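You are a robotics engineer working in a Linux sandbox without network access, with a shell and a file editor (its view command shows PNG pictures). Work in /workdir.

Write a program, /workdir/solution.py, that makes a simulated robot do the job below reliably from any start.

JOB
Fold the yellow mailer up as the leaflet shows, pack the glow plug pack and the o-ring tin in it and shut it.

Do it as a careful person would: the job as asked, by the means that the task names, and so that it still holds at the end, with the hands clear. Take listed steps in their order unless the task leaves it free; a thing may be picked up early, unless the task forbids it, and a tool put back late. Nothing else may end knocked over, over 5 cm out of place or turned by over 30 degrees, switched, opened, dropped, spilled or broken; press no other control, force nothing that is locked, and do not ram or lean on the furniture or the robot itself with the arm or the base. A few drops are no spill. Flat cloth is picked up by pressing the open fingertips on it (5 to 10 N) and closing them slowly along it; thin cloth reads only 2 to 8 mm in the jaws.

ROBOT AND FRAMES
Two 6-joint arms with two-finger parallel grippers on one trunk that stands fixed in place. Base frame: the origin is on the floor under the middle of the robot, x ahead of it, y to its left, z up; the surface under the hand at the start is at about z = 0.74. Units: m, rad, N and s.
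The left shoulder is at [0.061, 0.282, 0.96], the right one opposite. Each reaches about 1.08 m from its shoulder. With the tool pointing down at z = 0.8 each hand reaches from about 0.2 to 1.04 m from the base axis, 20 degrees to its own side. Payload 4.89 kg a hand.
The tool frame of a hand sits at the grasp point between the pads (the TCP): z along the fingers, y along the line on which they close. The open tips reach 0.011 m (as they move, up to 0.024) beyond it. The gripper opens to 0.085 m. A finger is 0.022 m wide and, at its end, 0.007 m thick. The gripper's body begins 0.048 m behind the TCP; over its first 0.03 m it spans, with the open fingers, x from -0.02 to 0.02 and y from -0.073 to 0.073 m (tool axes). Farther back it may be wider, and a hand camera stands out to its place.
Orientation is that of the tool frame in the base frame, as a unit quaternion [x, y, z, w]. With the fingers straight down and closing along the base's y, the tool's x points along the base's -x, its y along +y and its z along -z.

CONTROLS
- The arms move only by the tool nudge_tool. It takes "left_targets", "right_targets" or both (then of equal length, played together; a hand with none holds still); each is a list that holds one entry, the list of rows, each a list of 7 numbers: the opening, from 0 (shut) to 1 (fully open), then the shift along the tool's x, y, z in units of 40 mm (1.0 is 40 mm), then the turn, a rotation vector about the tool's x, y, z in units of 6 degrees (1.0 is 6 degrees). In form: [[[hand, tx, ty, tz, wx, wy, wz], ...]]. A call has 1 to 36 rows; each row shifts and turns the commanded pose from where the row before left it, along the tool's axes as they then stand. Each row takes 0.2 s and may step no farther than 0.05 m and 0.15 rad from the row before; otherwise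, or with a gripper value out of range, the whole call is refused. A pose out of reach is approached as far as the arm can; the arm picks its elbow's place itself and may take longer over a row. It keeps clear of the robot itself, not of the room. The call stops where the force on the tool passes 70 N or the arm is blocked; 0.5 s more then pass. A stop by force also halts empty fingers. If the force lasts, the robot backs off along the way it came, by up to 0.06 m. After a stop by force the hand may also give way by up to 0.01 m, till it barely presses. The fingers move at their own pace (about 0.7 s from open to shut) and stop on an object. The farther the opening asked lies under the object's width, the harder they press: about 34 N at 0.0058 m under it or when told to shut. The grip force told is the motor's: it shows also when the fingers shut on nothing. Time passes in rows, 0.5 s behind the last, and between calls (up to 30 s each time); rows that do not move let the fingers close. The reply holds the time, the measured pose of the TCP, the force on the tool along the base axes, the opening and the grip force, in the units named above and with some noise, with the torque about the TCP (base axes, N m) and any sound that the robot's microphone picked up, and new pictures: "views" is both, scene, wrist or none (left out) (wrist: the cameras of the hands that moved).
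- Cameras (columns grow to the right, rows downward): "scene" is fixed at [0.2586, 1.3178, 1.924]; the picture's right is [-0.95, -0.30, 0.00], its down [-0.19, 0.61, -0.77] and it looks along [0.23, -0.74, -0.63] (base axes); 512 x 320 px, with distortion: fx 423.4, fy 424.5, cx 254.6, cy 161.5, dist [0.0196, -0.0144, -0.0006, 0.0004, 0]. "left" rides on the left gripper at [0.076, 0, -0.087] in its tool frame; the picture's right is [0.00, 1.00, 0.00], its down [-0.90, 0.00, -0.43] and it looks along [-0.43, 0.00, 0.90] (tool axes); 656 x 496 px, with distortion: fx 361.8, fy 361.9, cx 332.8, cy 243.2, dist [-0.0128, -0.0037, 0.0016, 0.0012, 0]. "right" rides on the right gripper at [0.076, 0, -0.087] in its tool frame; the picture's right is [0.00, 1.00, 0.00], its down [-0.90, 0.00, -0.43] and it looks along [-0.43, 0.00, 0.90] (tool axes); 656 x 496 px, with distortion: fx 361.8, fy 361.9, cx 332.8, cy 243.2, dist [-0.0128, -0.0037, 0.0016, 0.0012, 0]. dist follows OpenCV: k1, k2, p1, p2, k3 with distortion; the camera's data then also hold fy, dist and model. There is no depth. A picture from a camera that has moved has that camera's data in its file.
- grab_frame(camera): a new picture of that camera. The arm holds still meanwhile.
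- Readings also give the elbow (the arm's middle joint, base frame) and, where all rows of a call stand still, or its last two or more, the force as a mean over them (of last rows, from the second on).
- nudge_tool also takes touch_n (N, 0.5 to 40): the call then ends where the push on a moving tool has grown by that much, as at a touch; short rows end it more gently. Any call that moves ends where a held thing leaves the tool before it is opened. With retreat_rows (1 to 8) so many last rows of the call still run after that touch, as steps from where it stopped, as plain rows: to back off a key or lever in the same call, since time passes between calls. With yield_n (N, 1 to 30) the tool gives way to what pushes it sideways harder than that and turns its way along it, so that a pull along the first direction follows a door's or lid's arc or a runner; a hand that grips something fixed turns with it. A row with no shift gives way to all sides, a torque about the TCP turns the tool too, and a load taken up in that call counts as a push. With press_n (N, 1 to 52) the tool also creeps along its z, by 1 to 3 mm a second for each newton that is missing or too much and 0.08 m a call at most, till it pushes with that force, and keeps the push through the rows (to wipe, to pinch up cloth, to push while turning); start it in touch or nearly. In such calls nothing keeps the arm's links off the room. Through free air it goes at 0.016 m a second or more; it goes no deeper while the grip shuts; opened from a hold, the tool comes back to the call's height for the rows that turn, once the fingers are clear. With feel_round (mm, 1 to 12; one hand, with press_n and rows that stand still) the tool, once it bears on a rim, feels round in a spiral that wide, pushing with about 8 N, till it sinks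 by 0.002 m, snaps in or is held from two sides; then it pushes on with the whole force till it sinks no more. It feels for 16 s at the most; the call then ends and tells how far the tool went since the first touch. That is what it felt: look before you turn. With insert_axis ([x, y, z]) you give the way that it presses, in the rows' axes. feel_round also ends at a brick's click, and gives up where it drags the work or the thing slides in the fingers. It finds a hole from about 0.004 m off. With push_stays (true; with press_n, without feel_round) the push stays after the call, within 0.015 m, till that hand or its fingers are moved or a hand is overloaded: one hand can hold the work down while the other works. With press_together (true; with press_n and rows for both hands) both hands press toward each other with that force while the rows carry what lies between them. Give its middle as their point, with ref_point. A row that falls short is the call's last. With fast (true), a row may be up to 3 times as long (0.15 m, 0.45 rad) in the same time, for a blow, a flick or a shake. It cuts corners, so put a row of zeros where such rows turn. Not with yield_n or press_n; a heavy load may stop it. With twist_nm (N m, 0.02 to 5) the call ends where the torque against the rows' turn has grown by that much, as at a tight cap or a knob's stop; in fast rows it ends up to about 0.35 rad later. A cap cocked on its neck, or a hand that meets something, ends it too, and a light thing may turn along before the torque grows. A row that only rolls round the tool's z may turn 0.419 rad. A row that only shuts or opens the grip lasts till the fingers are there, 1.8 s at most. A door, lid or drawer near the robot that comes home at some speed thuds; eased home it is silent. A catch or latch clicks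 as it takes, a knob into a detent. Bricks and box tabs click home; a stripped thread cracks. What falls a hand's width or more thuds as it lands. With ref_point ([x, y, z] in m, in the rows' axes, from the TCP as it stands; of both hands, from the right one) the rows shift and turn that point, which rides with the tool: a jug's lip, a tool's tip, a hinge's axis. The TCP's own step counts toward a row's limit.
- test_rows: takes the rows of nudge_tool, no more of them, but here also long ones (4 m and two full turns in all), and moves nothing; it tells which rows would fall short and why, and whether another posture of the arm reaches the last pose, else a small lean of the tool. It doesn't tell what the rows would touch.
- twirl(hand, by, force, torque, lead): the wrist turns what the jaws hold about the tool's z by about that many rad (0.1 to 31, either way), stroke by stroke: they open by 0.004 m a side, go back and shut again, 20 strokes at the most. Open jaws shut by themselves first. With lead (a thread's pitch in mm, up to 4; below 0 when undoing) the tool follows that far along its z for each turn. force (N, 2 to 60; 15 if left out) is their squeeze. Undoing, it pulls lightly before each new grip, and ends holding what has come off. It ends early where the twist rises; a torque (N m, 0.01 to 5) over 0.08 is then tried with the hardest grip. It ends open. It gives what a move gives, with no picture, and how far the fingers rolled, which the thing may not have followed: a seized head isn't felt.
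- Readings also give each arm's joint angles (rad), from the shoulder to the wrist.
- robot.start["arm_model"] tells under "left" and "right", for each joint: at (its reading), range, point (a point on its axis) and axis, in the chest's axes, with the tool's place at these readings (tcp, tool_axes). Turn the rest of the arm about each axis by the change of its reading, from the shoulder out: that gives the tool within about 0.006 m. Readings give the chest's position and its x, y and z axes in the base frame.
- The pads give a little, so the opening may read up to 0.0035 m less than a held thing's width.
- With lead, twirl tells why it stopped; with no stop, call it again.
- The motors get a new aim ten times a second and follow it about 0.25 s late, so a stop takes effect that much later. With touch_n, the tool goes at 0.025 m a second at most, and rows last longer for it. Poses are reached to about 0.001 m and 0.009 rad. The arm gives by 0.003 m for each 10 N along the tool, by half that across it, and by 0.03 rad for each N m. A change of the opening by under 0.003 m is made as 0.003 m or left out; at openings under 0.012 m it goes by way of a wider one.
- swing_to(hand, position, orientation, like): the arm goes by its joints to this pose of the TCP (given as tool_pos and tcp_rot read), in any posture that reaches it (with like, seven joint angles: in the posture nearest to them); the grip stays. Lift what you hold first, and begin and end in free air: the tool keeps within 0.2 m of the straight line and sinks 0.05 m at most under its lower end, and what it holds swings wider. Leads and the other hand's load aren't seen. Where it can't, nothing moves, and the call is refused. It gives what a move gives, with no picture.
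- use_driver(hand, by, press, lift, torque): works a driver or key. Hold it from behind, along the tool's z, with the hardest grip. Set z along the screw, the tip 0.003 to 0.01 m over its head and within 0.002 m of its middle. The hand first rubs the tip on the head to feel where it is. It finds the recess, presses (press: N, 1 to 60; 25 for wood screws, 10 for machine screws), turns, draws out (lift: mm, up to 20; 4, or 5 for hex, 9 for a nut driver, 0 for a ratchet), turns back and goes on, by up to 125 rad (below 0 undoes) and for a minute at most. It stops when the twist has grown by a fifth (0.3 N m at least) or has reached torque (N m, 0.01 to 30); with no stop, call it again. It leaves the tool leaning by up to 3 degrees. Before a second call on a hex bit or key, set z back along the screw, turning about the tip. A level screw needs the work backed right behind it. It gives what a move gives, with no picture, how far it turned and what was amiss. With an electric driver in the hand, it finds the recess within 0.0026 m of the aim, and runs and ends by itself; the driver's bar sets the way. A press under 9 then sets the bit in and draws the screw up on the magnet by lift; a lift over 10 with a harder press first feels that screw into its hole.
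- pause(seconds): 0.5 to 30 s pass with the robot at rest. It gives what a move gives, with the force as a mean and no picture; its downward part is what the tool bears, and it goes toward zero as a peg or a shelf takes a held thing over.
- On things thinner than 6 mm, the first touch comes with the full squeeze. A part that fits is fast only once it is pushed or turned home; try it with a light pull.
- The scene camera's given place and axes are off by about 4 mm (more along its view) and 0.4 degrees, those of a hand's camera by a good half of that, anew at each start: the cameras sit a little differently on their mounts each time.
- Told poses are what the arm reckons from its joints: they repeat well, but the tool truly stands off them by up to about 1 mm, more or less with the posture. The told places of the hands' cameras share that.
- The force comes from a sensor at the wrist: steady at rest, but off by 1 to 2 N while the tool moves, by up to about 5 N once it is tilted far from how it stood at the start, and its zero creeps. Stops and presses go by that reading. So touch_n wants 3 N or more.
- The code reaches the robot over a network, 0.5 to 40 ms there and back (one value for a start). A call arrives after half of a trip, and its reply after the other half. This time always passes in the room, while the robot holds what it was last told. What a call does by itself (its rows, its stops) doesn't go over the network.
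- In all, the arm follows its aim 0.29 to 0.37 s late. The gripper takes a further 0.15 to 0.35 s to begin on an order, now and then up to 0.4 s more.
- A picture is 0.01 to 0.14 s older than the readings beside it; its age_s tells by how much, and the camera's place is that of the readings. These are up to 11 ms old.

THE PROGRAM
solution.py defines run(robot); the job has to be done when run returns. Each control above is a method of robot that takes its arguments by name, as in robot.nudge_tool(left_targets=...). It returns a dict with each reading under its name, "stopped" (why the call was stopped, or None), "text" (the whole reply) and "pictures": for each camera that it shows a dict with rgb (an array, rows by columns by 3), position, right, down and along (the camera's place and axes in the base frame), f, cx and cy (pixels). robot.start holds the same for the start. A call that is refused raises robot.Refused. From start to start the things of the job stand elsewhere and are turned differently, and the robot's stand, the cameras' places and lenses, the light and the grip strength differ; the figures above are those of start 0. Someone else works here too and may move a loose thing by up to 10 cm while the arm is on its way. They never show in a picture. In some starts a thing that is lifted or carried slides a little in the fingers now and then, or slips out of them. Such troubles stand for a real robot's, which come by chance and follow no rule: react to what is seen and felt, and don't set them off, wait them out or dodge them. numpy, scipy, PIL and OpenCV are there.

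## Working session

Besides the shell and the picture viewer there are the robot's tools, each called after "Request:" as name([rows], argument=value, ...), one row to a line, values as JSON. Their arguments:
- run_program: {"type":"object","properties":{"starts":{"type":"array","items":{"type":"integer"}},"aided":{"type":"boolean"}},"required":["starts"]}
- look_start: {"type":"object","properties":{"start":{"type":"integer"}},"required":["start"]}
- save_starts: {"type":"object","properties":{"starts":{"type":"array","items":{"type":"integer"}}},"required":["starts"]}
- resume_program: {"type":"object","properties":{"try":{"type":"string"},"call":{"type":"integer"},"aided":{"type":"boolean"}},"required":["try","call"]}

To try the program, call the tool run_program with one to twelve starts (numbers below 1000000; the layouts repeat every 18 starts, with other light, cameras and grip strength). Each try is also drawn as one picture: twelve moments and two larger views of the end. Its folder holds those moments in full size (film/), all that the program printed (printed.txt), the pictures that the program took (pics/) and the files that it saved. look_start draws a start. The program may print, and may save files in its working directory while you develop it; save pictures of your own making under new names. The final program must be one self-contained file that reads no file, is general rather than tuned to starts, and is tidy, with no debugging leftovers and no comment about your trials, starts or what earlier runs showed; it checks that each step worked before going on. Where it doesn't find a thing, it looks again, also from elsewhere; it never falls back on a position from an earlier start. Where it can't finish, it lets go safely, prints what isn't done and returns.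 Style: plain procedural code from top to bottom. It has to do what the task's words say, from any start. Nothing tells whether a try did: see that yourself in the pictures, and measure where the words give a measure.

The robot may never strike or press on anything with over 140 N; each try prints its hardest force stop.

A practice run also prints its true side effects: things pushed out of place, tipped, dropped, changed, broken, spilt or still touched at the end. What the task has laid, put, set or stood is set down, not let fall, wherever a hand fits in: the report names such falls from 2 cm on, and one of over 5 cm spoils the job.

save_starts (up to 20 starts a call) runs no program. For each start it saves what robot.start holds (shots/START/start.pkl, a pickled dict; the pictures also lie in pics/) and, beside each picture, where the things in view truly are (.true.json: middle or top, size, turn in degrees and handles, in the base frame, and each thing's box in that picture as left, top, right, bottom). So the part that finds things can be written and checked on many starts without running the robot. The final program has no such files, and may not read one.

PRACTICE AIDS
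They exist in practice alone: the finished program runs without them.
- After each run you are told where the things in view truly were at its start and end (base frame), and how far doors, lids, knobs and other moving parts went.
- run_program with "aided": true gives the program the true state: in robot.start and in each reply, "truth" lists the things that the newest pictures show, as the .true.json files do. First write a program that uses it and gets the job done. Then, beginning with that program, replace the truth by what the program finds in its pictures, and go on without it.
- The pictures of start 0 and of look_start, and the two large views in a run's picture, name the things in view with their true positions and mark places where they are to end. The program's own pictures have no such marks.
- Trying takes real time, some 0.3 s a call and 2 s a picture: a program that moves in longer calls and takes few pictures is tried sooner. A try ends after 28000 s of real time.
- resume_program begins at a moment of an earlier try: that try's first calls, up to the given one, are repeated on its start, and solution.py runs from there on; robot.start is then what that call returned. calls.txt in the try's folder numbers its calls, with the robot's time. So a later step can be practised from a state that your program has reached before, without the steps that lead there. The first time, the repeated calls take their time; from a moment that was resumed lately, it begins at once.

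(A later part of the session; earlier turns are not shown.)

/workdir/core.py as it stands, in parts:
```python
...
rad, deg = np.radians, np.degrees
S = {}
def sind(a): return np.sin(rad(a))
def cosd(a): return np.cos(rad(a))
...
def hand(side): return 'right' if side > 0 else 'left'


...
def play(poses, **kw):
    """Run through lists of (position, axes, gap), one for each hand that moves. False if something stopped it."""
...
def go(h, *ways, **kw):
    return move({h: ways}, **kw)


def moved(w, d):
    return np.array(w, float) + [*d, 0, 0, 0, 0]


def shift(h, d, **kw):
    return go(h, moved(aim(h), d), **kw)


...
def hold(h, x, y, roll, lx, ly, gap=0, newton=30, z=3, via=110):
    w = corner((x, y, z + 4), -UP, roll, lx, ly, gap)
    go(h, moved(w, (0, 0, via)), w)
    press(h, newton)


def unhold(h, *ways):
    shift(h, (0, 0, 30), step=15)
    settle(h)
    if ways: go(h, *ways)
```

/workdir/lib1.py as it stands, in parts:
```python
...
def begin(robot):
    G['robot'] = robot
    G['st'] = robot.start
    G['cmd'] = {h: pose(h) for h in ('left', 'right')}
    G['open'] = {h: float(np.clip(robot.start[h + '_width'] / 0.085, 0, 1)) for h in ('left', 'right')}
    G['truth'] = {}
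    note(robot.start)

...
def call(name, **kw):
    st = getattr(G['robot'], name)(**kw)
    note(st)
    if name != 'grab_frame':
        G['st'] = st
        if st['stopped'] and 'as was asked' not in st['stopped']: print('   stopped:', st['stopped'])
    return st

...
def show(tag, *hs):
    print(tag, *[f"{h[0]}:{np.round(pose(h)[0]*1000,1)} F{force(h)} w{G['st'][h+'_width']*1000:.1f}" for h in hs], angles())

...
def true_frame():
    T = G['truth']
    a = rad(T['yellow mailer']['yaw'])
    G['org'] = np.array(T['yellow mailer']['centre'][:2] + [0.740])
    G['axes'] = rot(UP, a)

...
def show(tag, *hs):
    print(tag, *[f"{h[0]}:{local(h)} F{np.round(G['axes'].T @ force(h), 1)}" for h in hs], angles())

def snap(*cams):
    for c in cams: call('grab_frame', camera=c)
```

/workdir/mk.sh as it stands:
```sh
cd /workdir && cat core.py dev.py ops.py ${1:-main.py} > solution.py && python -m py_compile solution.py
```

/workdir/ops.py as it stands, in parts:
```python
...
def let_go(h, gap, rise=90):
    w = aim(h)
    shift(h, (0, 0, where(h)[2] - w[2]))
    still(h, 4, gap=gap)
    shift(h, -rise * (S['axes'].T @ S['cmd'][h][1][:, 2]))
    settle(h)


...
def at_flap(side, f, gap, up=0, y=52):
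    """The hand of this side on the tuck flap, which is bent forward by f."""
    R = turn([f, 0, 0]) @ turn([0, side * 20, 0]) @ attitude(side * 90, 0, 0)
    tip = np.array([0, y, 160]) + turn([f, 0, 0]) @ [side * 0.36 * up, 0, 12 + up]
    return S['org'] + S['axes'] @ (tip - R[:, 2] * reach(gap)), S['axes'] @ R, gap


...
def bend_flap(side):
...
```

```bash
cd /workdir && cat ops.py && echo ------- && cat main.py && echo ------- && cat t1.py && tail -3 runs/025_start16/calls.txt
```

```text
def drag(goal, yaw, along):
    """Slide and turn the flat blank under both hands, which stand on a line through its base in the direction along."""
    roll = wrap(along - S['yaw'])
    ways = {hand(s): np.array([s * 100 * cosd(roll), s * 100 * sind(roll), 7, roll, 0, 0, 0]) for s in (-1, 1)}
    move({h: [moved(w, (0, 0, 90)), w] for h, w in ways.items()})
    move({h: [w] * 5 for h, w in ways.items()}, press_n=10)
    start = np.array([*S['org'][:2], S['yaw']])
    change = np.array([*goal, yaw]) - start
    n = int(np.ceil(max(np.linalg.norm(change[:2]) / 12, abs(change[2]) / 4, 2)))
    poses = {h: [] for h in HANDS}
    for i in range(1, n + 1):
        set_frame(*(start + change * i / n))
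        for h in HANDS:
            poses[h].append(to_pose(ways[h]))
    play(poses, press_n=10)
    move({h: [moved(w, (0, 0, 30)), moved(w, (0, 0, 100))] for h, w in ways.items()})
    settle(*HANDS)


def on_wall(side, x, a, r, roll, lx, ly, gap=0):
    """Fingertips on the outer face of the front (side -1) or back (+1) wall."""
    n = np.array([0, -side * sind(a), cosd(a)])
    return corner(np.array([x, side * (51.4 + r * cosd(a)), 1.4 + r * sind(a)]) - 1.4 * n, n, roll, lx, ly, gap)


def rod(a, r=185):
    return np.array([45, 51.4 + r * cosd(a), r * sind(a), 0, 58, 0, 0])


def crease(h, way, normal):
    """Push a wall on past upright until its ears meet the side walls, and let the crease set."""
    for a in np.arange(132, 156, 2.5):
        go(h, way(a), way(a))
        push = -(force(h) - S['zero']) @ normal(a)
        if push > 6:
            break
    call('pause', seconds=6)
    show(f'crease {a} {push:.1f}', h)


def back_wall():
    move({'left': [[-30, -95, 60, -90, 0, 0, 0], [-30, -95, 6, -90, 0, 0, 0]],
          'right': [moved(rod(7), (70, 0, 80)), moved(rod(7), (70, 0, 0))]})
    shift('left', (0, 1, -19), step=3)
    show('rocked', 'left')
    go('right', rod(7), step=15)
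    shift('left', (0, -1, 19), step=3)
    hold('left', -35, -22, -40, -28, -46, via=40)
    go('right', *[rod(a) for a in range(10, 101, 6)])
    way = lambda a, r=50, x=15: on_wall(1, x, a, r, 90, 10, np.interp(a, [60, 95, 130], [50, 35, 5]))
    go('right', on_wall(1, 35, 100, 185, 90, 15, 30), way(97, 120, 25), way(95), step=15)
    go('right', *[way(a) for a in (105, 115, 125)], step=6)
    S['zero'] = np.zeros(3)
    crease('right', way, lambda a: np.array([0, -sind(a), cosd(a)]))
    snap('scene')
    go('right', *[way(a) for a in (120, 105, 95, 85, 70, 60)], step=6)
    go('right', [30, 140, 60, 90, 10, 45, 0], [220, 130, 120, 90, 0, 0, 0])
    show('back', 'right')
    unhold('left', [-80, -80, 110, -30, -30, -15, 0])


def front_wall():
    true_frame()
    move({'right': [[220, -100, 120, 0, 10, 0, 0], [25, -150, 40, 20, 20, -30, 0], [25, -130, -25, 20, 20, -30, 0]]})
    hold('left', -35, 15, -10, -35, -8, via=70, newton=35)
    way = lambda a: on_wall(-1, 25, a, 50, np.interp(a, [70, 125], [20, 0]), 20, np.interp(a, [60, 120], [-30, -5]))
    go('right', [25, -100, -12, 20, 20, -30, 0], *[way(a) for a in range(20, 131, 10)], step=6)
    crease('right', way, lambda a: np.array([0, sind(a), cosd(a)]))
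    snap('scene')
    go('right', *[way(a) for a in (115, 100, 85, 70, 60)], step=8)
    go('right', [25, -120, 100, 0, 10, 0, 0], [200, -100, 110, 0, 30, 0, 0])
    unhold('left', [-60, -10, 110, -10, -30, -8, 0])
    show('front')


def grip_front(side):
    h = hand(-side)
    w = lambda y, z, gap: mirror(side, [-42 - 0.36 * (z - 22), y, z, -90, -20, 0, gap])
    go(h, w(-55, 110, 45), w(-55, 22, 45))
    go(h, w(-51.4, 22, 0), w(-51.4, 22, 0), step=1)
    still(h)
    shift(h, (0, 0, -1.5))
    show(f'gripped {width(h):.1f}', h)


def release_front(side):
    h = hand(-side)
    w = lambda y, z, gap: mirror(side, [-42 - 0.36 * (z - 22), y, z, -90, -20, 0, gap])
    go(h, w(-51.4, 22, 0))
    go(h, *[w(-54, 22, 45)] * 5)
    go(h, w(-54, 110, 45))


def ear(side, end):
    h = hand(side)
    def way(e, r):
        n = np.array([-sind(e), -end * cosd(e), 0])
        return mirror(side, corner(np.array([80 + r * cosd(e), end * (51.4 - r * sind(e)), 26]) - 1.4 * n, n, 0, 50, 0))
    path = [way(e, r) for e, r in ((0, 36), (20, 36), (40, 36), (60, 36), (80, 36), (105, 28), (120, 32), (135, 37), (148, 38))]
    first = moved(path[0], (0, end * 22, 0))
    go(h, moved(first, (side * 70, 0, 50)), first)
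    go(h, *path, step=6)
    call('pause', seconds=5)
    show('ear', h)
    go(h, *path[-2:3:-1], step=8)
    go(h, mirror(side, [125, end * 22, 40, 0, 50, 0, 0]), mirror(side, [185, end * 22, 75, 0, 50, 0, 0]))
    show('  rest')


def at_back_ear(side, a, up, gap, x=81):
    inboard = 24 + 0.36 * up
    return mirror(side, [-x, 51.4 - inboard * sind(a) + (16 + up) * cosd(a), 1.4 + inboard * cosd(a) + (16 + up) * sind(a), 0, 0, 70 - a, gap])


def grip_back_ear(side, a):
    h = hand(-side)
    go(h, at_back_ear(side, a, 90, 34, 83), at_back_ear(side, a, 0, 34, 83))
    go(h, at_back_ear(side, a, 0, 0, 80), step=1)
    still(h)
    go(h, *[at_back_ear(side, b, 0, 0, 80) for b in np.linspace(a, 88, 5)])
    shift(h, (0, 0, -5), step=2)
    show(f'gripped {width(h):.1f}', h)


def rock(h, side, angle):
    """Tip the box about its far bottom edge."""
    p, R = S['cmd'][h]
    pivot = S['org'] + S['axes'] @ [-side * 83, 0, 0]
    turns = [turn(S['axes'][:, 1] * -side * angle * t) for t in np.linspace(0.2, 1, 5)]
    play({h: [(pivot + T @ (p - pivot), T @ R, S['gap'][h]) for T in turns]})


def jaws(side, inner, outer, z):
    return mirror(side, [(inner + outer) / 2, 3, z, 0, 0, -13, outer - inner])


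def grip_side(side):
    h = hand(side)
    go(h, jaws(side, 62, 98, 90), jaws(side, 62, 98, 22))
    go(h, jaws(side, 80, 80, 22))
    still(h)
    shift(h, (0, 0, -3))
    show(f'gripped {width(h):.1f}', h)


def let_go(h, gap, rise=90):
    w = aim(h)
    shift(h, (0, 0, where(h)[2] - w[2]))
    still(h, 4, gap=gap)
    shift(h, -rise * (S['axes'].T @ S['cmd'][h][1][:, 2]))
    settle(h)


def side_wall(side):
    h, other = hand(side), hand(-side)
    go(h, mirror(side, [240, 0, 100, 0, 45, 0, 0]), mirror(side, [240, 0, 11, 0, 45, 0, 0]))
    rock(other, side, 8)
    go(h, mirror(side, [195, 0, 11, 0, 45, 0, 0]), step=10)
    rock(other, side, -8)
    show('under', h)
    def up(a):
        n = np.array([-sind(a), 0, cosd(a)])
        return mirror(side, corner(np.array([83.3 + 105 * cosd(a), -8, 1.4 + 105 * sind(a)]) - 1.4 * n, n, 0, np.interp(a, [20, 90], [45, 15]), np.interp(a, [20, 60], [0, -13])))
    def over(t):
        n = np.array([-cosd(t), 0, -sind(t)])
        P = np.array([83.3 - 6.9 * sind(t / 2), -8, 60.4 + 6.9 * cosd(t / 2)]) + 38 * np.array([-sind(t), 0, cosd(t)]) - 1.4 * n
        return mirror(side, corner(P, n, 0, np.interp(t, [0, 60], [15, 0]), -13, np.interp(t, [20, 70], [0, 55])))
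    go(h, *[up(a) for a in range(15, 91, 5)], step=12)
    go(h, *[over(t) for t in range(10, 81, 10)], step=5)
    show('over', h)
    go(h, *[jaws(side, *w) for w in ((46, 101, 66), (46, 101, 50), (46, 87, 45), (48, 86, 20), (58, 85.5, 18))], step=4)
    show('in', h)
    go(h, *[jaws(side, inner, 85, 18) for inner in (62, 66, 70, 74, 77, 77, 77, 77)])
    show(f'pinch {width(h):.1f}', h)
    go(h, jaws(side, 77, 85, 9), step=1.5)
    let_go(h, 36, 60)
    go(h, *[jaws(side, 80, 80, 76)] * 4, jaws(side, 80, 80, 66))
    go(h, jaws(side, 80, 80, 58.5), step=1.5)
    show('pressed', h)
    go(h, jaws(side, 80, 80, 90))


def at_flap(side, f, gap, up=0, y=52):
    """The hand of this side on the tuck flap, which is bent forward by f."""
    R = turn([f, 0, 0]) @ turn([0, side * 20, 0]) @ attitude(side * 90, 0, 0)
    tip = np.array([0, y, 160]) + turn([f, 0, 0]) @ [side * 0.36 * up, 0, 12 + up]
    return S['org'] + S['axes'] @ (tip - R[:, 2] * reach(gap)), S['axes'] @ R, gap


def grip_flap(side):
    h = hand(side)
    go(h, to_way(*at_flap(side, 0, 50, 70)), to_way(*at_flap(side, 0, 50)))
    go(h, to_way(*at_flap(side, 0, 0)), step=1)
    still(h)
    show(f'gripped {width(h):.1f}', h)


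def wing(side):
    h = hand(side)
    def way(e, r):
        n = np.array([-sind(e), -cosd(e), 0])
        return mirror(side, corner(np.array([72 + r * cosd(e), 52 - r * sind(e), 132]) - 1.4 * n, n, 0, 50, 0))
    path = [way(e, r) for e, r in ((0, 40), (20, 40), (40, 40), (60, 40), (80, 40), (105, 32), (120, 36), (135, 39), (150, 40))]
    first = moved(path[0], (0, 25, 0))
    go(h, moved(first, (side * 70, 0, 30)), first)
    go(h, *path[:3], step=6)
    show('wing', h)
    go(h, *path[3:], step=6)
    call('pause', seconds=6)
    show('wing', h)
    go(h, *path[-2:3:-1], step=8)
    go(h, mirror(side, [125, 20, 150, 0, 50, 0, 0]), mirror(side, [185, 20, 185, 0, 50, 0, 0]))
    show('  rest')


def bend_flap(side):
    h, other = hand(side), hand(-side)
    hold(other, -side * 81, -32, -side * 0, -side * 45, 0, newton=18, z=62, via=50)
    show('held', other)
    play({h: [at_flap(side, f, 0) for f in range(5, 66, 5)]})
    call('pause', seconds=4)
    show('bent', h, other); snap('scene')
    play({h: [at_flap(side, f, 0) for f in range(60, 34, -5)]})
    let_go(h, 40, 70)
    show('rest')
-------


def run(robot):
    begin(robot); true_frame()
    for _ in range(4):
        if np.hypot(S['org'][0] - 508, S['org'][1]) < 4 and abs(S['yaw'] + 90) < 1.5: break
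        drag((508, 0), -90, -90)
        true_frame()
    back_wall()
    front_wall()
    for side in (1, -1):
        snap('scene'); true_frame()
        if side < 0: go('left', [-200, -50, 110, 0, -40, 0, 0])
        grip_front(side)
        true_frame()
        ear(side, 1)
        ear(side, -1)
        snap('scene')
        release_front(side)
-------


def run(robot):
    begin(robot); snap('scene'); true_frame()
    go('left', [-120, -50, 130, 0, 0, -13, 36])
    grip_side(-1)
    shift('left', (0, 70, 0), step=10)
    let_go('left', 36)
    go('left', [-200, -30, 200, 0, -20, 0, 0])
    go('right', [150, 0, 260, 90, 20, 0, 50])
    snap('scene'); true_frame()
    grip_flap(1)
    wing(-1)
    let_go('right', 50, 70)
    go('right', [200, 40, 220, 0, 40, 0, 0])
    snap('scene'); show('x'); true_frame()
    go('left', [-150, 20, 260, -90, -20, 0, 50])
    grip_flap(-1)
    wing(1)
    go('right', [150, -32, 130, 0, 45, 0, 0])
    bend_flap(-1)
    snap('scene')
189 383.7 s nudge_tool
190 384.7 s nudge_tool
191 384.7 s grab_frame
```

View /workdir/start0/pics/000_scene.png

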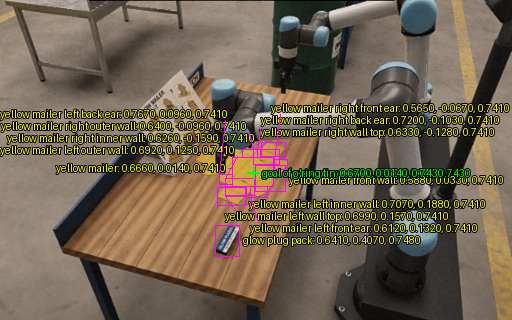

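```bash
cd /workdir && ls runs/025_start16 runs/025_start16/* | head -40; ls runs/003_start4 runs/003_start4/*; ls tmp pics shots/0 shots/0/pics; cat runs/025_start16/printed.txt; cat mont.py tools.py; nproc; free -g
```

```text
runs/025_start16/calls.txt
runs/025_start16/film.png
runs/025_start16/printed.txt
runs/025_start16/solution.py

runs/025_start16:
calls.txt
film.png
printed.txt
solution.py
runs/003_start4/calls.txt
runs/003_start4/film.png
runs/003_start4/printed.txt
runs/003_start4/solution.py

runs/003_start4:
calls.txt
film.png
pics
printed.txt
solution.py

runs/003_start4/pics:
018_left.png
pics:

shots/0:
pics
start.pkl

shots/0/pics:
000_left.json
000_left.png
000_left.true.json
000_right.json
000_right.png
000_right.true.json
000_scene.json
000_scene.png
000_scene.true.json

tmp:
a.png
b.png
m_left0.png
m_left1.png
m_right0.png
m_right1.png
m_scene0.png
m_scene1.png
ov.py
[6] gripped 9.7 l:[-80   3  21] F[-1.2 -1.6  8.2] bw=89 fw=89 lfe=90 liw=93 low=90 lwt=87 rbe=89 rfe=89 riw=85 rwt=94 |d[0. 0.] 1 t0
[16] gripped 2.9 r:[  1  54 171] F[-0.1  0.2 -0.6] bw=89 fw=89 liw=93 low=90 lwt=86 rbe=89 riw=85 row=90 rwt=94 |d[0. 0.] -1 t0
[18] wing l:[-107   39  127] F[-3.8  2.5 -0.5] bw=90 lfe=89 liw=93 llw=37 low=90 lwt=86 rbe=89 riw=85 row=90 rwt=94 |d[ 0.9 -2.1] 0 t0
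[20] wing l:[-42  20 127] F[-2.7  0.6  0.2] bw=90 fw=89 lfe=89 liw=93 llw=148 low=90 lwt=86 rbe=89 riw=85 rwt=94 |d[-0.1 -1. ] -1 t0
[22]   rest bw=90 fw=89 liw=93 llw=87 low=90 lwt=86 rbe=89 riw=85 row=90 rwt=94 |d[0. 0.] -1 t0
[27] x lfe=89 liw=93 llw=87 low=90 lwt=86 rbe=89 riw=85 row=90 rwt=94 bw~=87 |d[0. 0.] -1 t0
[31] gripped 2.9 l:[  0  53 172] F[-1.9  0.1  2.8] bw=90 liw=93 llw=87 low=90 lwt=86 rbe=89 riw=85 row=90 rwt=94 |d[-1.   0.1] -0 t0
[33] wing r:[108  39 128] F[ 0.5  2.1 -0.4] bw=90 liw=93 llw=87 lwt=86 rbe=89 rfe=89 riw=85 rlw=34 row=90 rwt=94 |d[-1.1 -0.9] -1 t0
[35] wing r:[ 43  20 128] F[ 0.2 -0.7 -0.8] bw=90 fw=89 llw=87 lwt=86 rbe=89 rfe=89 riw=85 rlw=149 row=90 rwt=94 |d[-1.1 -1.9] -0 t0
[37]   rest bw=90 liw=93 llw=87 low=90 lwt=86 rbe=89 riw=85 rlw=87 row=90 rwt=94 |d[-1.1 -0.9] -0 t0
[40] held r:[ 68 -31  65] F[-1.  -3.2 19.2] bw=90 fw=89 llw=87 lwt=86 rbe=89 rfe=89 riw=84 rlw=87 row=90 rwt=95 |d[-1.1 -0.9] -0 t0
[42] bent l:[  1  40 166] F[-0.8 -1.1  0.1] r:[ 69 -30  65] F[-2.1  0.  18.5] bw=89 fw=90 llw=87 lwt=86 rbe=89 rfe=89 riw=84 rlw=87 row=90 rwt=95 tf=64 |d[-1.   0.1] -0 t0
[47] rest bw=90 fw=90 liw=93 llw=87 lwt=86 rbe=89 rfe=89 riw=84 rlw=87 row=90 rwt=95 tf=35 |d[0. 0.] -0 t0
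import sys,glob,cv2,numpy as np
# mont.py run [first] [count] [cols] [pattern]
r=sorted(glob.glob(f'/workdir/runs/{int(sys.argv[1]):03d}_*'))[0]
pat=sys.argv[5] if len(sys.argv)>5 else '*'
f=[x for x in sorted(glob.glob(r+f'/pics/{pat}.png')) if '/000_' not in x]
a=int(sys.argv[2]) if len(sys.argv)>2 else 0; n=int(sys.argv[3]) if len(sys.argv)>3 else 6; cols=int(sys.argv[4]) if len(sys.argv)>4 else 3
f=f[a:][:n]
W,H=(520,393) if cols>2 else (656,496)
if cols>3: W,H=400,302
ims=[]
for x in f:
    i=cv2.imread(x)
    i=cv2.resize(i,(W,int(i.shape[0]*W/i.shape[1])),interpolation=cv2.INTER_AREA if i.shape[1]>W else cv2.INTER_CUBIC)
    o=np.zeros((H,W,3),np.uint8); o[:min(H,i.shape[0])]=i[:H]
    cv2.putText(o,x.split('/')[-1][:-4],(4,16),0,0.55,(0,0,255),2); ims.append(o)
while len(ims)%cols: ims.append(np.zeros((H,W,3),np.uint8))
cv2.imwrite('/workdir/tmp/a.png',np.vstack([np.hstack(ims[i:i+cols]) for i in range(0,len(ims),cols)]))
import numpy as np, cv2, json, glob
def load(path):
    d=json.load(open(path.replace('.png','.json'))); d['rgb']=cv2.imread(path)[:,:,::-1].copy()
    for k in ['position','right','down','along','dist']: d[k]=np.array(d[k],float)
    return d
def project(c,P):
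    P=np.asarray(P,float); q=P-c['position']
    z=q@c['along']; x=q@c['right']/z; y=q@c['down']/z
    k1,k2,p1,p2,k3=c['dist']; r2=x*x+y*y; f=1+k1*r2+k2*r2*r2+k3*r2**3
    xd=x*f+2*p1*x*y+p2*(r2+2*x*x); yd=y*f+p1*(r2+2*y*y)+2*p2*x*y
    return np.stack([c['f']*xd+c['cx'],c['fy']*yd+c['cy']],-1)
def ortho(c,org,yaw,xr,yr,res,z):
    xs=np.arange(xr[0],xr[1],res); ys=np.arange(yr[1],yr[0],-res)
    X,Y=np.meshgrid(xs,ys)
    P=np.stack([org[0]+X*np.cos(yaw)-Y*np.sin(yaw),org[1]+X*np.sin(yaw)+Y*np.cos(yaw),np.full_like(X,z)],-1)
    uv=project(c,P).astype(np.float32)
    return cv2.remap(c['rgb'],uv[...,0],uv[...,1],cv2.INTER_CUBIC)
2
               total        used        free      shared  buff/cache   available
Mem:               3           0           3           0           0           3
Swap:              0           0           0
```

View /workdir/runs/003_start4/pics/018_left.png

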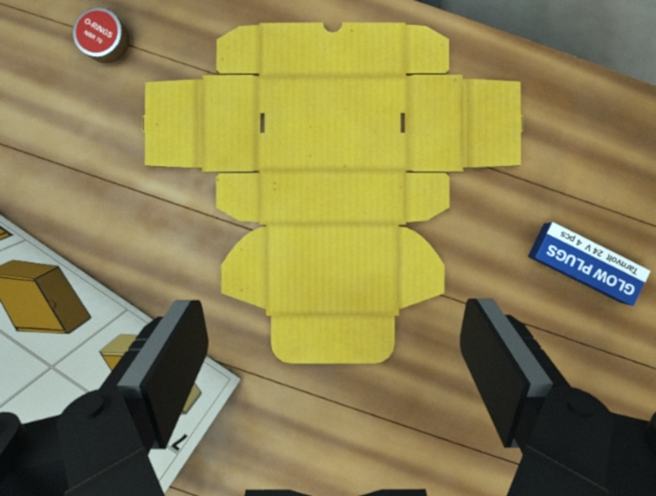

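View /workdir/runs/025_start16/film.png

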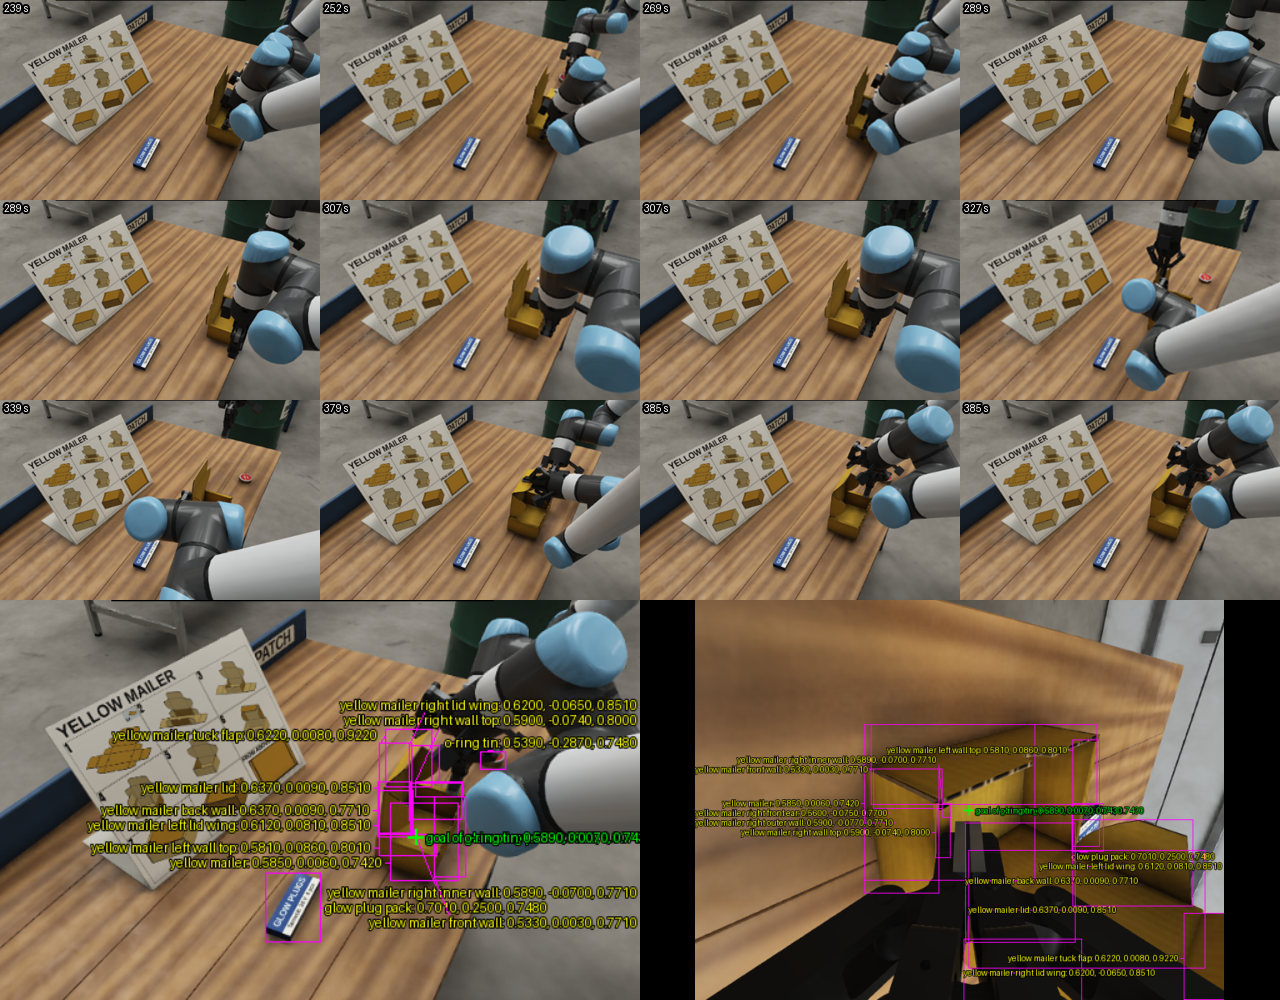

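```bash
cd /workdir && find runs -name '*.png' -path '*pics*' | head -30; cat shots/16/pics/000_scene.true.json | head -c 3000; cat shots/16/pics/000_left.json
```

```text
runs/003_start4/pics/018_left.png
{"time_s": 0.0, "things": [{"name": "yellow mailer", "centre": [0.612, 0.0, 0.741], "size": [0.166, 0.103, 0.003], "yaw": -89.0, "tilt": 0, "foot_top_z": [0.74, 0.743], "box": [289, 157, 358, 218]}, {"name": "glow plug pack", "centre": [0.701, 0.25, 0.748], "size": [0.118, 0.042, 0.017], "yaw": -83.0, "tilt": 0, "foot_top_z": [0.74, 0.757], "box": [212, 218, 256, 273]}, {"name": "yellow mailer inside", "top": [0.616, 0.0, 0.743], "size": [0.122, 0.076], "yaw": -89.0}, {"name": "o-ring tin", "centre": [0.539, -0.286, 0.748], "size": [0.054, 0.054, 0.017], "yaw": -61.0, "tilt": 0, "foot_top_z": [0.74, 0.757], "box": [382, 118, 403, 135]}, {"name": "yellow mailer left inner wall", "centre": [0.608, 0.178, 0.741], "handles": [[0.608, 0.199, 0.741]], "moves": "turns", "axis": [1.0, 0.02, 0.0], "pivot": [0.609, 0.149, 0.741], "now": -0.0, "shut_open": [90.0, 0.0], "box": [266, 221, 320, 259]}, {"name": "yellow mailer left wall top", "centre": [0.609, 0.146, 0.741], "moves": "turns", "axis": [1.0, 0.02, 0.0], "pivot": [0.609, 0.142, 0.741], "now": -0.0, "shut_open": [90.0, 0.0], "box": [277, 219, 321, 238]}, {"name": "yellow mailer left front ear", "centre": [0.531, 0.101, 0.741], "handles": [[0.534, 0.118, 0.741]], "moves": "turns", "axis": [1.0, 0.02, 0.0], "pivot": [0.529, 0.078, 0.741], "now": -0.0, "shut_open": [90.0, 0.0], "box": [328, 217, 359, 240]}, {"name": "yellow mailer right inner wall", "centre": [0.616, -0.178, 0.741], "handles": [[0.617, -0.199, 0.741]], "moves": "turns", "axis": [-1.0, -0.02, 0.0], "pivot": [0.616, -0.149, 0.741], "now": -0.0, "shut_open": [90.0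, 0.0], "box": [328, 130, 341, 143]}, {"name": "yellow mailer left outer wall", "centre": [0.61, 0.113, 0.741], "moves": "turns", "axis": [1.0, 0.02, 0.0], "pivot": [0.611, 0.083, 0.741], "now": -0.0, "shut_open": [90.0, 0.0], "box": [277, 200, 332, 237]}, {"name": "yellow mailer right wall top", "centre": [0.616, -0.146, 0.741], "moves": "turns", "axis": [-1.0, -0.02, 0.0], "pivot": [0.616, -0.142, 0.741], "now": -0.0, "shut_open": [90.0, 0.0]}, {"name": "yellow mailer right back ear", "centre": [0.694, -0.101, 0.741], "handles": [[0.691, -0.118, 0.741]], "moves": "turns", "axis": [-1.0, -0.02, 0.0], "pivot": [0.696, -0.078, 0.741], "now": 0.0, "shut_open": [90.0, 0.0], "box": [296, 141, 323, 157]}, {"name": "yellow mailer right outer wall", "centre": [0.615, -0.113, 0.741], "moves": "turns", "axis": [-1.0, -0.02, 0.0], "pivot": [0.614, -0.083, 0.741], "now": -0.0, "shut_open": [90.0, 0.0], "box": [318, 143, 365, 170]}, {"name": "yellow mailer left back ear", "centre": [0.69, 0.104, 0.741], "handles": [[0.685, 0.121, 0.741]], "moves": "turns", "axis": [1.0, 0.02, 0.0], "pivot": [0.692, 0.082, 0.741], "now": 0.0, "shut_open": [90.0, 0.0], "box": [263, 190, 288, 213]}, {"name": "yellow mailer front wall", "centre": [0.532, -0.002, 0.741], "moves": "turns", "axis": [-0.02, 1.0, 0.0], "pivot": [0.561, -0.001, 0.741], "now": 0.0, "shut_open": [90.0, 0.0], "box": [333, 171, 381, 227]}{"position": [0.4233, 0.2558, 1.1417], "right": [-0.0004, 1.0, 0.001], "down": [0.9032, -0.0001, 0.4291], "along": [0.4291, 0.001, -0.9032], "f": 361.8, "cx": 332.8, "cy": 243.2, "fy": 361.9, "dist": [-0.0128, -0.0037, 0.0016, 0.0012, 0], "model": "radial", "age_s": 0.026}
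```

```bash
cd /workdir && python -c "
import cv2,numpy as np
ims=[cv2.resize(cv2.imread(f'shots/{s}/pics/000_scene.png'),(426,266),interpolation=cv2.INTER_AREA) for s in range(18)]
for s,i in enumerate(ims): cv2.putText(i,str(s),(4,20),0,0.7,(0,0,255),2)
cv2.imwrite('tmp/a.png',np.vstack([np.hstack(ims[i:i+3]) for i in range(0,18,3)]))
"
```

```text
(no output)
```

View /workdir/tmp/a.png

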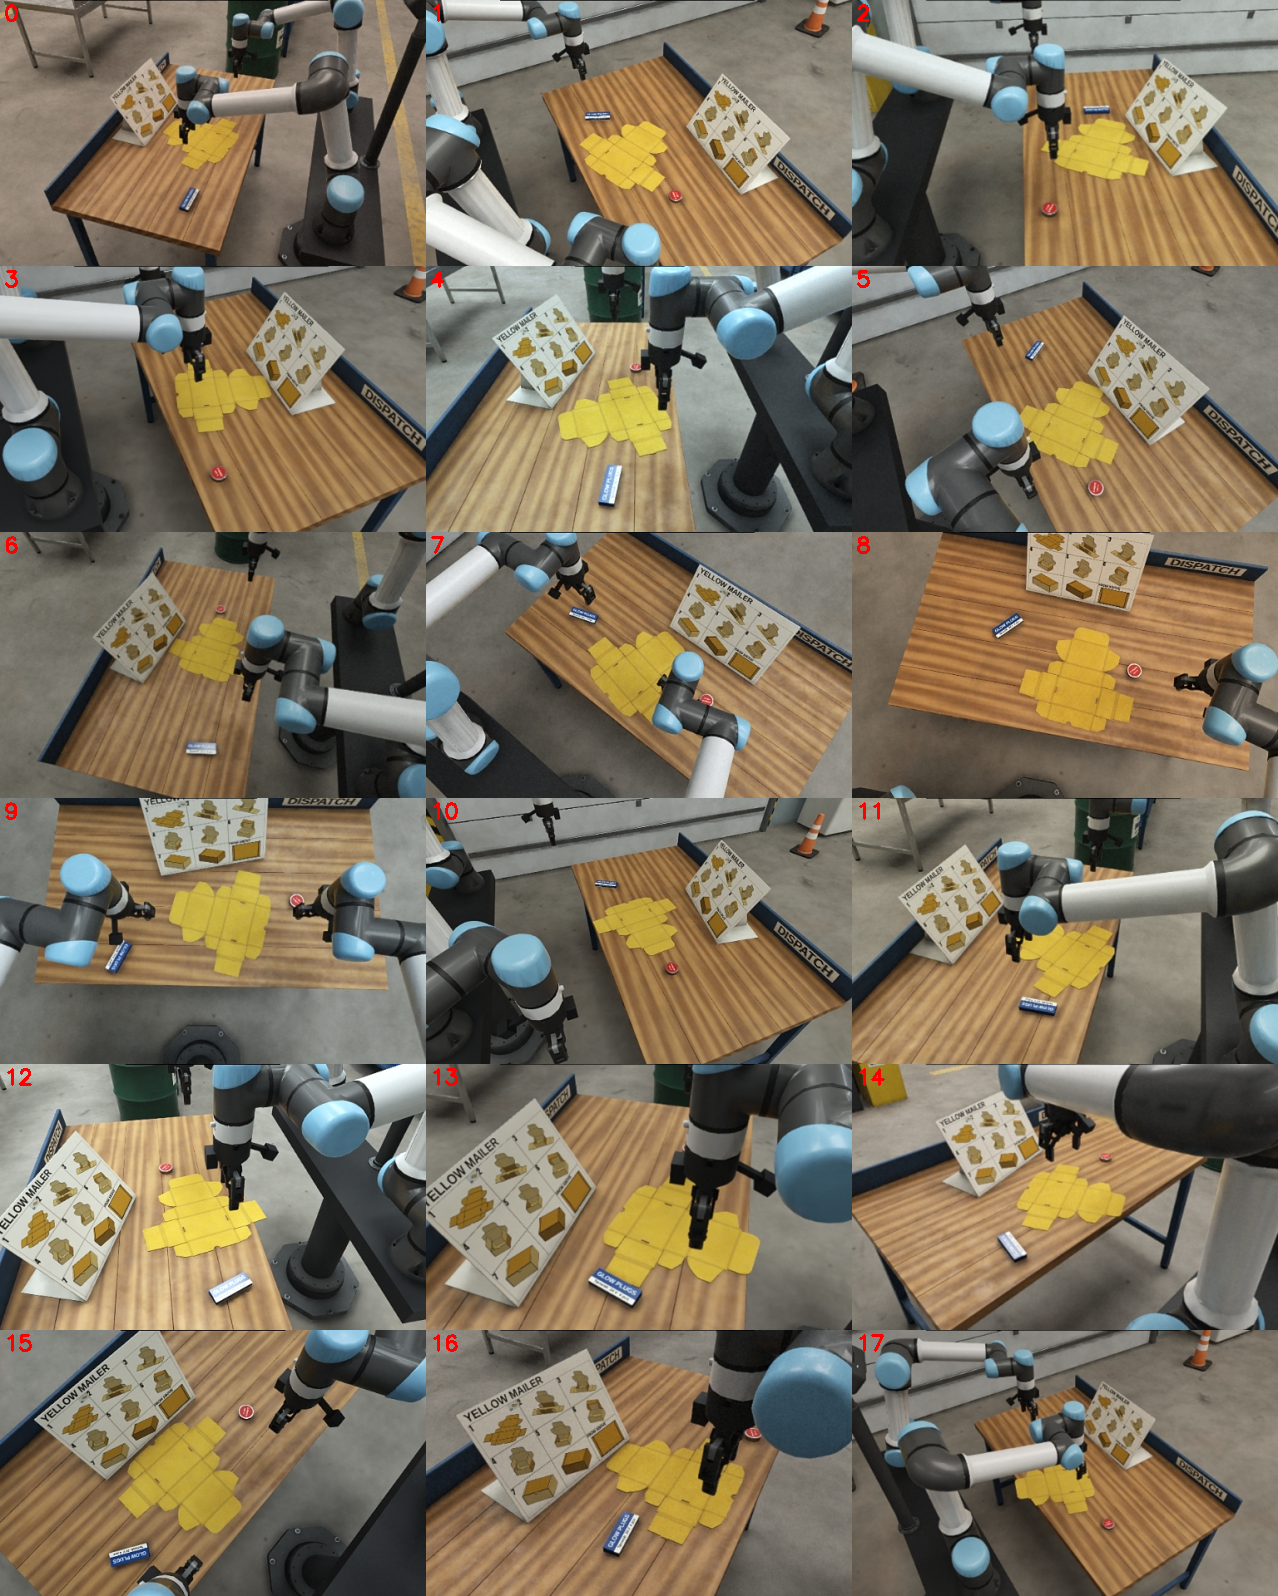

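```bash
cd /workdir && cat >> ops.py <<'EOF'


def lid_point(t, r, out=1.4):
    return np.array([0, 51.4 - r * sind(t) + out * cosd(t), 60.8 + r * cosd(t) + out * sind(t)])


def flap_point(t, f, r):
    return lid_point(t, 99.2, 0) + [0, -r * sind(t + f) + 1.4 * cosd(t + f), r * cosd(t + f) + 1.4 * sind(t + f)]


def straddle(side, front, rear):
    """The inner edges of the two fingertips at these points."""
    d = rear - front
    return np.array([*(front + rear) / 2, side * 90, 0, -deg(np.arctan2(d[2], d[1])), np.linalg.norm(d)])


def shut_lid(side):
    h, other = hand(side), hand(-side)
    def one(f, gap, ly):
        across = np.array([0, cosd(ly), -sind(ly)])
        P = flap_point(0, f, 35)
        return np.array([*(P + across * gap / 2), side * 90, 0, ly, gap])
    go(h, moved(one(35, 60, 0), (0, 0, 50)), moved(one(35, 60, 0), (0, 0, 10)))
    v = lambda t: straddle(side, flap_point(t, 115, 35), lid_point(t, 64))
    print(v(0), v(60))
    go(h, *[one(f, np.interp(f, [60, 115], [60, v(0)[6]]), np.interp(f, [35, 80], [0, 32])) for f in range(35, 116, 10)], step=5)
    show('flap', h, other); snap('scene', other)
    go(h, *[v(t) for t in range(5, 36, 5)], step=5)
    show('lid', h, other)
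    go(h, *[v(t) for t in range(40, 66, 5)], step=5)
    show('lid', h, other); snap('scene', other)
    def rear(t, gap, ly, r=64):
        across = np.array([0, cosd(ly), -sind(ly)])
        return np.array([*(lid_point(t, r) - across * gap / 2), side * 90, 0, ly, gap])
    go(h, rear(66, 45, -26), rear(68, 55, -18), rear(72, 60, -14), step=4)
    show('lid', h, other)
    go(h, *[rear(t, 60, -10) for t in range(76, 91, 2)], step=4)
    show('lid', h, other); snap('scene', other)
    go(h, rear(92, 60, -10), step=4)
    call('pause', seconds=4)
    show('lid', h, other)
    shift(h, (0, 0, 60), step=5)
    show('free', h, other); snap('scene', other)
    unhold(other)
    call('pause', seconds=10)
    snap('scene', other)
    show('free')
EOF
cat > t1.py <<'EOF'


def run(robot):
    begin(robot); snap('scene'); true_frame()
    S['gap'].update(right=0, left=40)
    unhold('right')
    hold('right', 83, -25, 0, 57, 0, newton=15, z=62, via=25)
    snap('scene'); true_frame()
    shut_lid(-1)
EOF
sh mk.sh t1.py
```

```text
(no output)
```

Request:
resume_program(try="025_start16", call=190, aided=true)

```text
start 16: the program ran to its end; ended at 430 s after 27 calls; force stops 0; side effects: spares mailer lid is still touched; spares mailer right dust is still touched; spares mailer flap is still touched; picture: runs/026_start16/film.png
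truly, at the start (base frame, m): yellow mailer middle [0.612, 0.0, 0.741], turned -89.0 degrees; glow plug pack middle [0.701, 0.25, 0.748], turned -83.0 degrees; yellow mailer inside top [0.616, 0.0, 0.743], turned -89.0 degrees; o-ring tin middle [0.539, -0.286, 0.748], turned -61.0 degrees; yellow mailer left inner wall middle [0.608, 0.178, 0.741], turned to -0.0 degrees (shut 90.0, open 0.0); yellow mailer left wall top middle [0.609, 0.146, 0.741], turned to -0.0 degrees (shut 90.0, open 0.0); yellow mailer left front ear middle [0.531, 0.101, 0.741], turned to -0.0 degrees (shut 90.0, open 0.0); yellow mailer right inner wall middle [0.616, -0.178, 0.741], turned to -0.0 degrees (shut 90.0, open 0.0); yellow mailer left outer wall middle [0.61, 0.113, 0.741], turned to -0.0 degrees (shut 90.0, open 0.0); yellow mailer right wall top middle [0.616, -0.146, 0.741], turned to -0.0 degrees (shut 90.0, open 0.0); yellow mailer right back ear middle [0.694, -0.101, 0.741], turned to 0.0 degrees (shut 90.0, open 0.0); yellow mailer right outer wall middle [0.615, -0.113, 0.741], turned to -0.0 degrees (shut 90.0, open 0.0); yellow mailer left back ear middle [0.69, 0.104, 0.741], turned to 0.0 degrees (shut 90.0, open 0.0); yellow mailer front wall middle [0.532, -0.002, 0.741], turned to 0.0 degrees (shut 90.0, open 0.0); yellow mailer right lid wing middle [0.775, -0.09, 0.741], turned to 0.0 degrees (shut 90.0, open 0.0); yellow mailer right front ear middle [0.535, -0.104, 0.741], turned to -0.0 degrees (shut 90.0, open 0.0)
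truly, at the end (base frame, m): yellow mailer middle [0.529, 0.004, 0.741], turned -79.0 degrees; glow plug pack middle [0.701, 0.25, 0.748], turned -83.0 degrees; yellow mailer inside top [0.533, 0.005, 0.743], turned -79.0 degrees; yellow mailer tuck flap middle [0.535, 0.005, 0.899], turned to 77.3 degrees (shut 90.0, open 0.0); yellow mailer right lid wing middle [0.562, -0.062, 0.846], turned to 91.9 degrees (shut 90.0, open 0.0); yellow mailer lid middle [0.57, 0.012, 0.85], turned to 10.5 degrees (shut 90.0, open 0.0); yellow mailer right wall top middle [0.544, -0.075, 0.8], turned to 93.8 degrees (shut 90.0, open 0.0); yellow mailer left lid wing middle [0.535, 0.08, 0.846], turned to 86.8 degrees (shut 90.0, open 0.0); yellow mailer right outer wall middle [0.544, -0.078, 0.771], turned to 89.5 degrees (shut 90.0, open 0.0); yellow mailer right back ear middle [0.572, -0.069, 0.769], turned to 89.4 degrees (shut 90.0, open 0.0); yellow mailer right inner wall middle [0.543, -0.071, 0.771], turned to 85.5 degrees (shut 90.0, open 0.0); yellow mailer right front ear middle [0.515, -0.08, 0.77], turned to 89.4 degrees (shut 90.0, open 0.0); yellow mailer back wall middle [0.579, 0.013, 0.771], turned to 90.7 degrees (shut 90.0, open 0.0); yellow mailer left wall top middle [0.514, 0.083, 0.801], turned to 86.0 degrees (shut 90.0, open 0.0); yellow mailer front wall middle [0.478, -0.005, 0.771], turned to 89.5 degrees (shut 90.0, open 0.0); yellow mailer left inner wall middle [0.515, 0.079, 0.772], turned to 93.3 degrees (shut 90.0, open 0.0)
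truly, parts that move: yellow mailer left inner wall turns from 90 (shut) to 0 (open) degrees: -0 at the start, -0 to 109.3 on the way, 93.3 at the end; yellow mailer left wall top turns from 90 (shut) to 0 (open) degrees: -0 at the start, -0 to 90.7 on the way, 86 at the end; yellow mailer left front ear turns from 90 (shut) to 0 (open) degrees: -0 at the start, -8.7 to 147.8 on the way, 89.4 at the end; yellow mailer right inner wall turns from 90 (shut) to 0 (open) degrees: -0 at the start, -0 to 102.4 on the way, 85.5 at the end; yellow mailer left outer wall turns from 90 (shut) to 0 (open) degrees: -0 at the start, -0 to 90.4 on the way, 89.5 at the end; yellow mailer right wall top turns from 90 (shut) to 0 (open) degrees: -0 at the start, -0 to 99.2 on the way, 93.8 at the end; yellow mailer right back ear turns from 90 (shut) to 0 (open) degrees: 0 at the start, -3.4 to 142 on the way, 89.4 at the end; yellow mailer right outer wall turns from 90 (shut) to 0 (open) degrees: -0 at the start, -0 to 90.3 on the way, 89.5 at the end
[  0.   35.9 135.6 -90.    0.   32.7  40.1] [  0.  -21.1  84.8 -90.    0.  -27.3  40.1]
[7] flap l:[  1  36 137] F[-2.1  1.9  1.7] r:[ 72 -24  68] F[-1.6 -2.2 14.7] bw=91 fw=90 llw=87 lwt=86 lid=22 rbe=90 rfe=89 riw=84 rlw=87 row=90 rwt=95 tf=35 |d[0. 0.] 0 t0
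[10] lid l:[ -1  -1 120] F[-6.6  9.3 11.2] r:[ 71 -24  67] F[-1.1 -3.9 13.6] bw=91 fw=90 llw=87 lwt=86 lid=26 rbe=89 rfe=89 riw=84 rlw=86 row=90 rwt=95 tf=70 |d[-3.3 -6.8] 5 t0
[11] lid l:[ -2 -19  89] F[-8.3 12.1 21.6] r:[ 73 -26  66] F[ 7.5 -9.8 20.6] bw=91 fw=90 llw=87 lwt=86 lid=28 rbe=89 rfe=89 riw=85 rlw=82 row=90 rwt=94 tf=75 |d[ -6.2 -23.7] 16 t0
[14] lid l:[ -2 -32  94] F[-13.4  10.7  35.8] r:[ 73 -26  66] F[ 2.3 -7.1 14.5] bw=91 fw=90 liw=93 llw=87 lwt=86 lid=28 rbe=89 rfe=89 riw=85 rlw=82 row=90 rwt=94 tf=58 |d[ -6.2 -23.7] 16 t0
[15] lid l:[  0 -31  85] F[-12.3  18.   50.1] r:[ 74 -26  66] F[ 3.  -7.8 14.4] bw=91 fw=90 liw=93 llw=87 lwt=86 lid=28 rbe=89 rfe=89 riw=85 rlw=82 row=90 rwt=94 tf=69 |d[ -6.2 -23.7] 16 t0
[19] lid l:[  0 -30  83] F[-12.1  18.3  50.4] r:[ 74 -26  66] F[ 3.7 -8.2 14.3] bw=91 fw=90 liw=93 llw=87 lwt=86 lid=28 rbe=89 rfe=89 riw=85 rlw=82 row=90 rwt=94 tf=71 |d[ -6.2 -23.7] 16 t0
[20] free l:[ -1 -40 110] F[ 0.5  9.9 -9.4] r:[ 73 -25  68] F[ 2.2 -9.9 15.9] bw=91 fw=90 liw=93 llw=87 lwt=86 lid=10 rbe=90 rfe=90 riw=86 rlw=85 row=90 rwt=94 tf=100 |d[ -1.7 -54. ] 22 t4
   stopped: stopped in row 2 (left hand): the held thing left the tool; the commanded pose is now the measured one
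[27] free bw=91 fw=90 liw=93 llw=87 lwt=86 lid=10 rbe=89 rfe=89 riw=86 rlw=92 row=90 rwt=94 tf=77 |d[ -0.8 -56. ] 8 t0
```

```bash
cd /workdir && python - <<'EOF'
s=open('ops.py').read()
s=s.replace("""    hold(other, -side * 81, -32, -side * 0, -side * 45, 0, newton=18, z=62, via=50)
    show('held', other)
    play({h: [at_flap(side, f, 0) for f in range(5, 66, 5)]})
    call('pause', seconds=4)
    show('bent', h, other); snap('scene')
    play({h: [at_flap(side, f, 0) for f in range(60, 34, -5)]})
    let_go(h, 40, 70)
""","""    hold(other, -side * 83, -10, 0, -side * 57, 0, newton=18, z=62, via=30)
    show('held', other)
    play({h: [at_flap(side, f, 0) for f in range(5, 101, 5)]})
    call('pause', seconds=4)
    show('bent', h, other); snap('scene')
    play({h: [at_flap(side, f, 0) for f in range(95, 54, -5)]})
    let_go(h, 40, 70)
""")
a=s.index("    def one(f, gap, ly):"); b=s.index("    show('flap', h, other)")
s=s[:a]+"""    def one(f, gap, r):
        return np.array([*(flap_point(0, f, r) + np.array([0, cosd(32), -sind(32)]) * gap / 2), side * 90, 0, 32, gap])
    go(h, [0, -10, 260, side * 90, 0, -20, 64], moved(one(55, 64, 44), (0, 20, 50)), moved(one(55, 64, 44), (0, 0, 10)))
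    v = lambda t: straddle(side, flap_point(t, 115, 34), lid_point(t, 65))
    go(h, *[one(f, 64, 44) for f in range(55, 96, 10)], step=5)
    show('flap', h, other)
    go(h, one(105, 58, 42), one(112, 48, 38), v(0), v(0), v(0), step=3)
"""+s[b:]
s=s.replace("r=64):","r=65):")
open('ops.py','w').write(s)
EOF
cat > t1.py <<'EOF'


def run(robot):
    begin(robot); snap('scene'); true_frame()
    S['gap'].update(right=0, left=0)
    go('right', [170, -10, 130, 0, 57, 0, 0])
    bend_flap(-1)
    snap('scene'); true_frame()
    shut_lid(-1)
EOF
sh mk.sh t1.py
```

```text
(no output)
```

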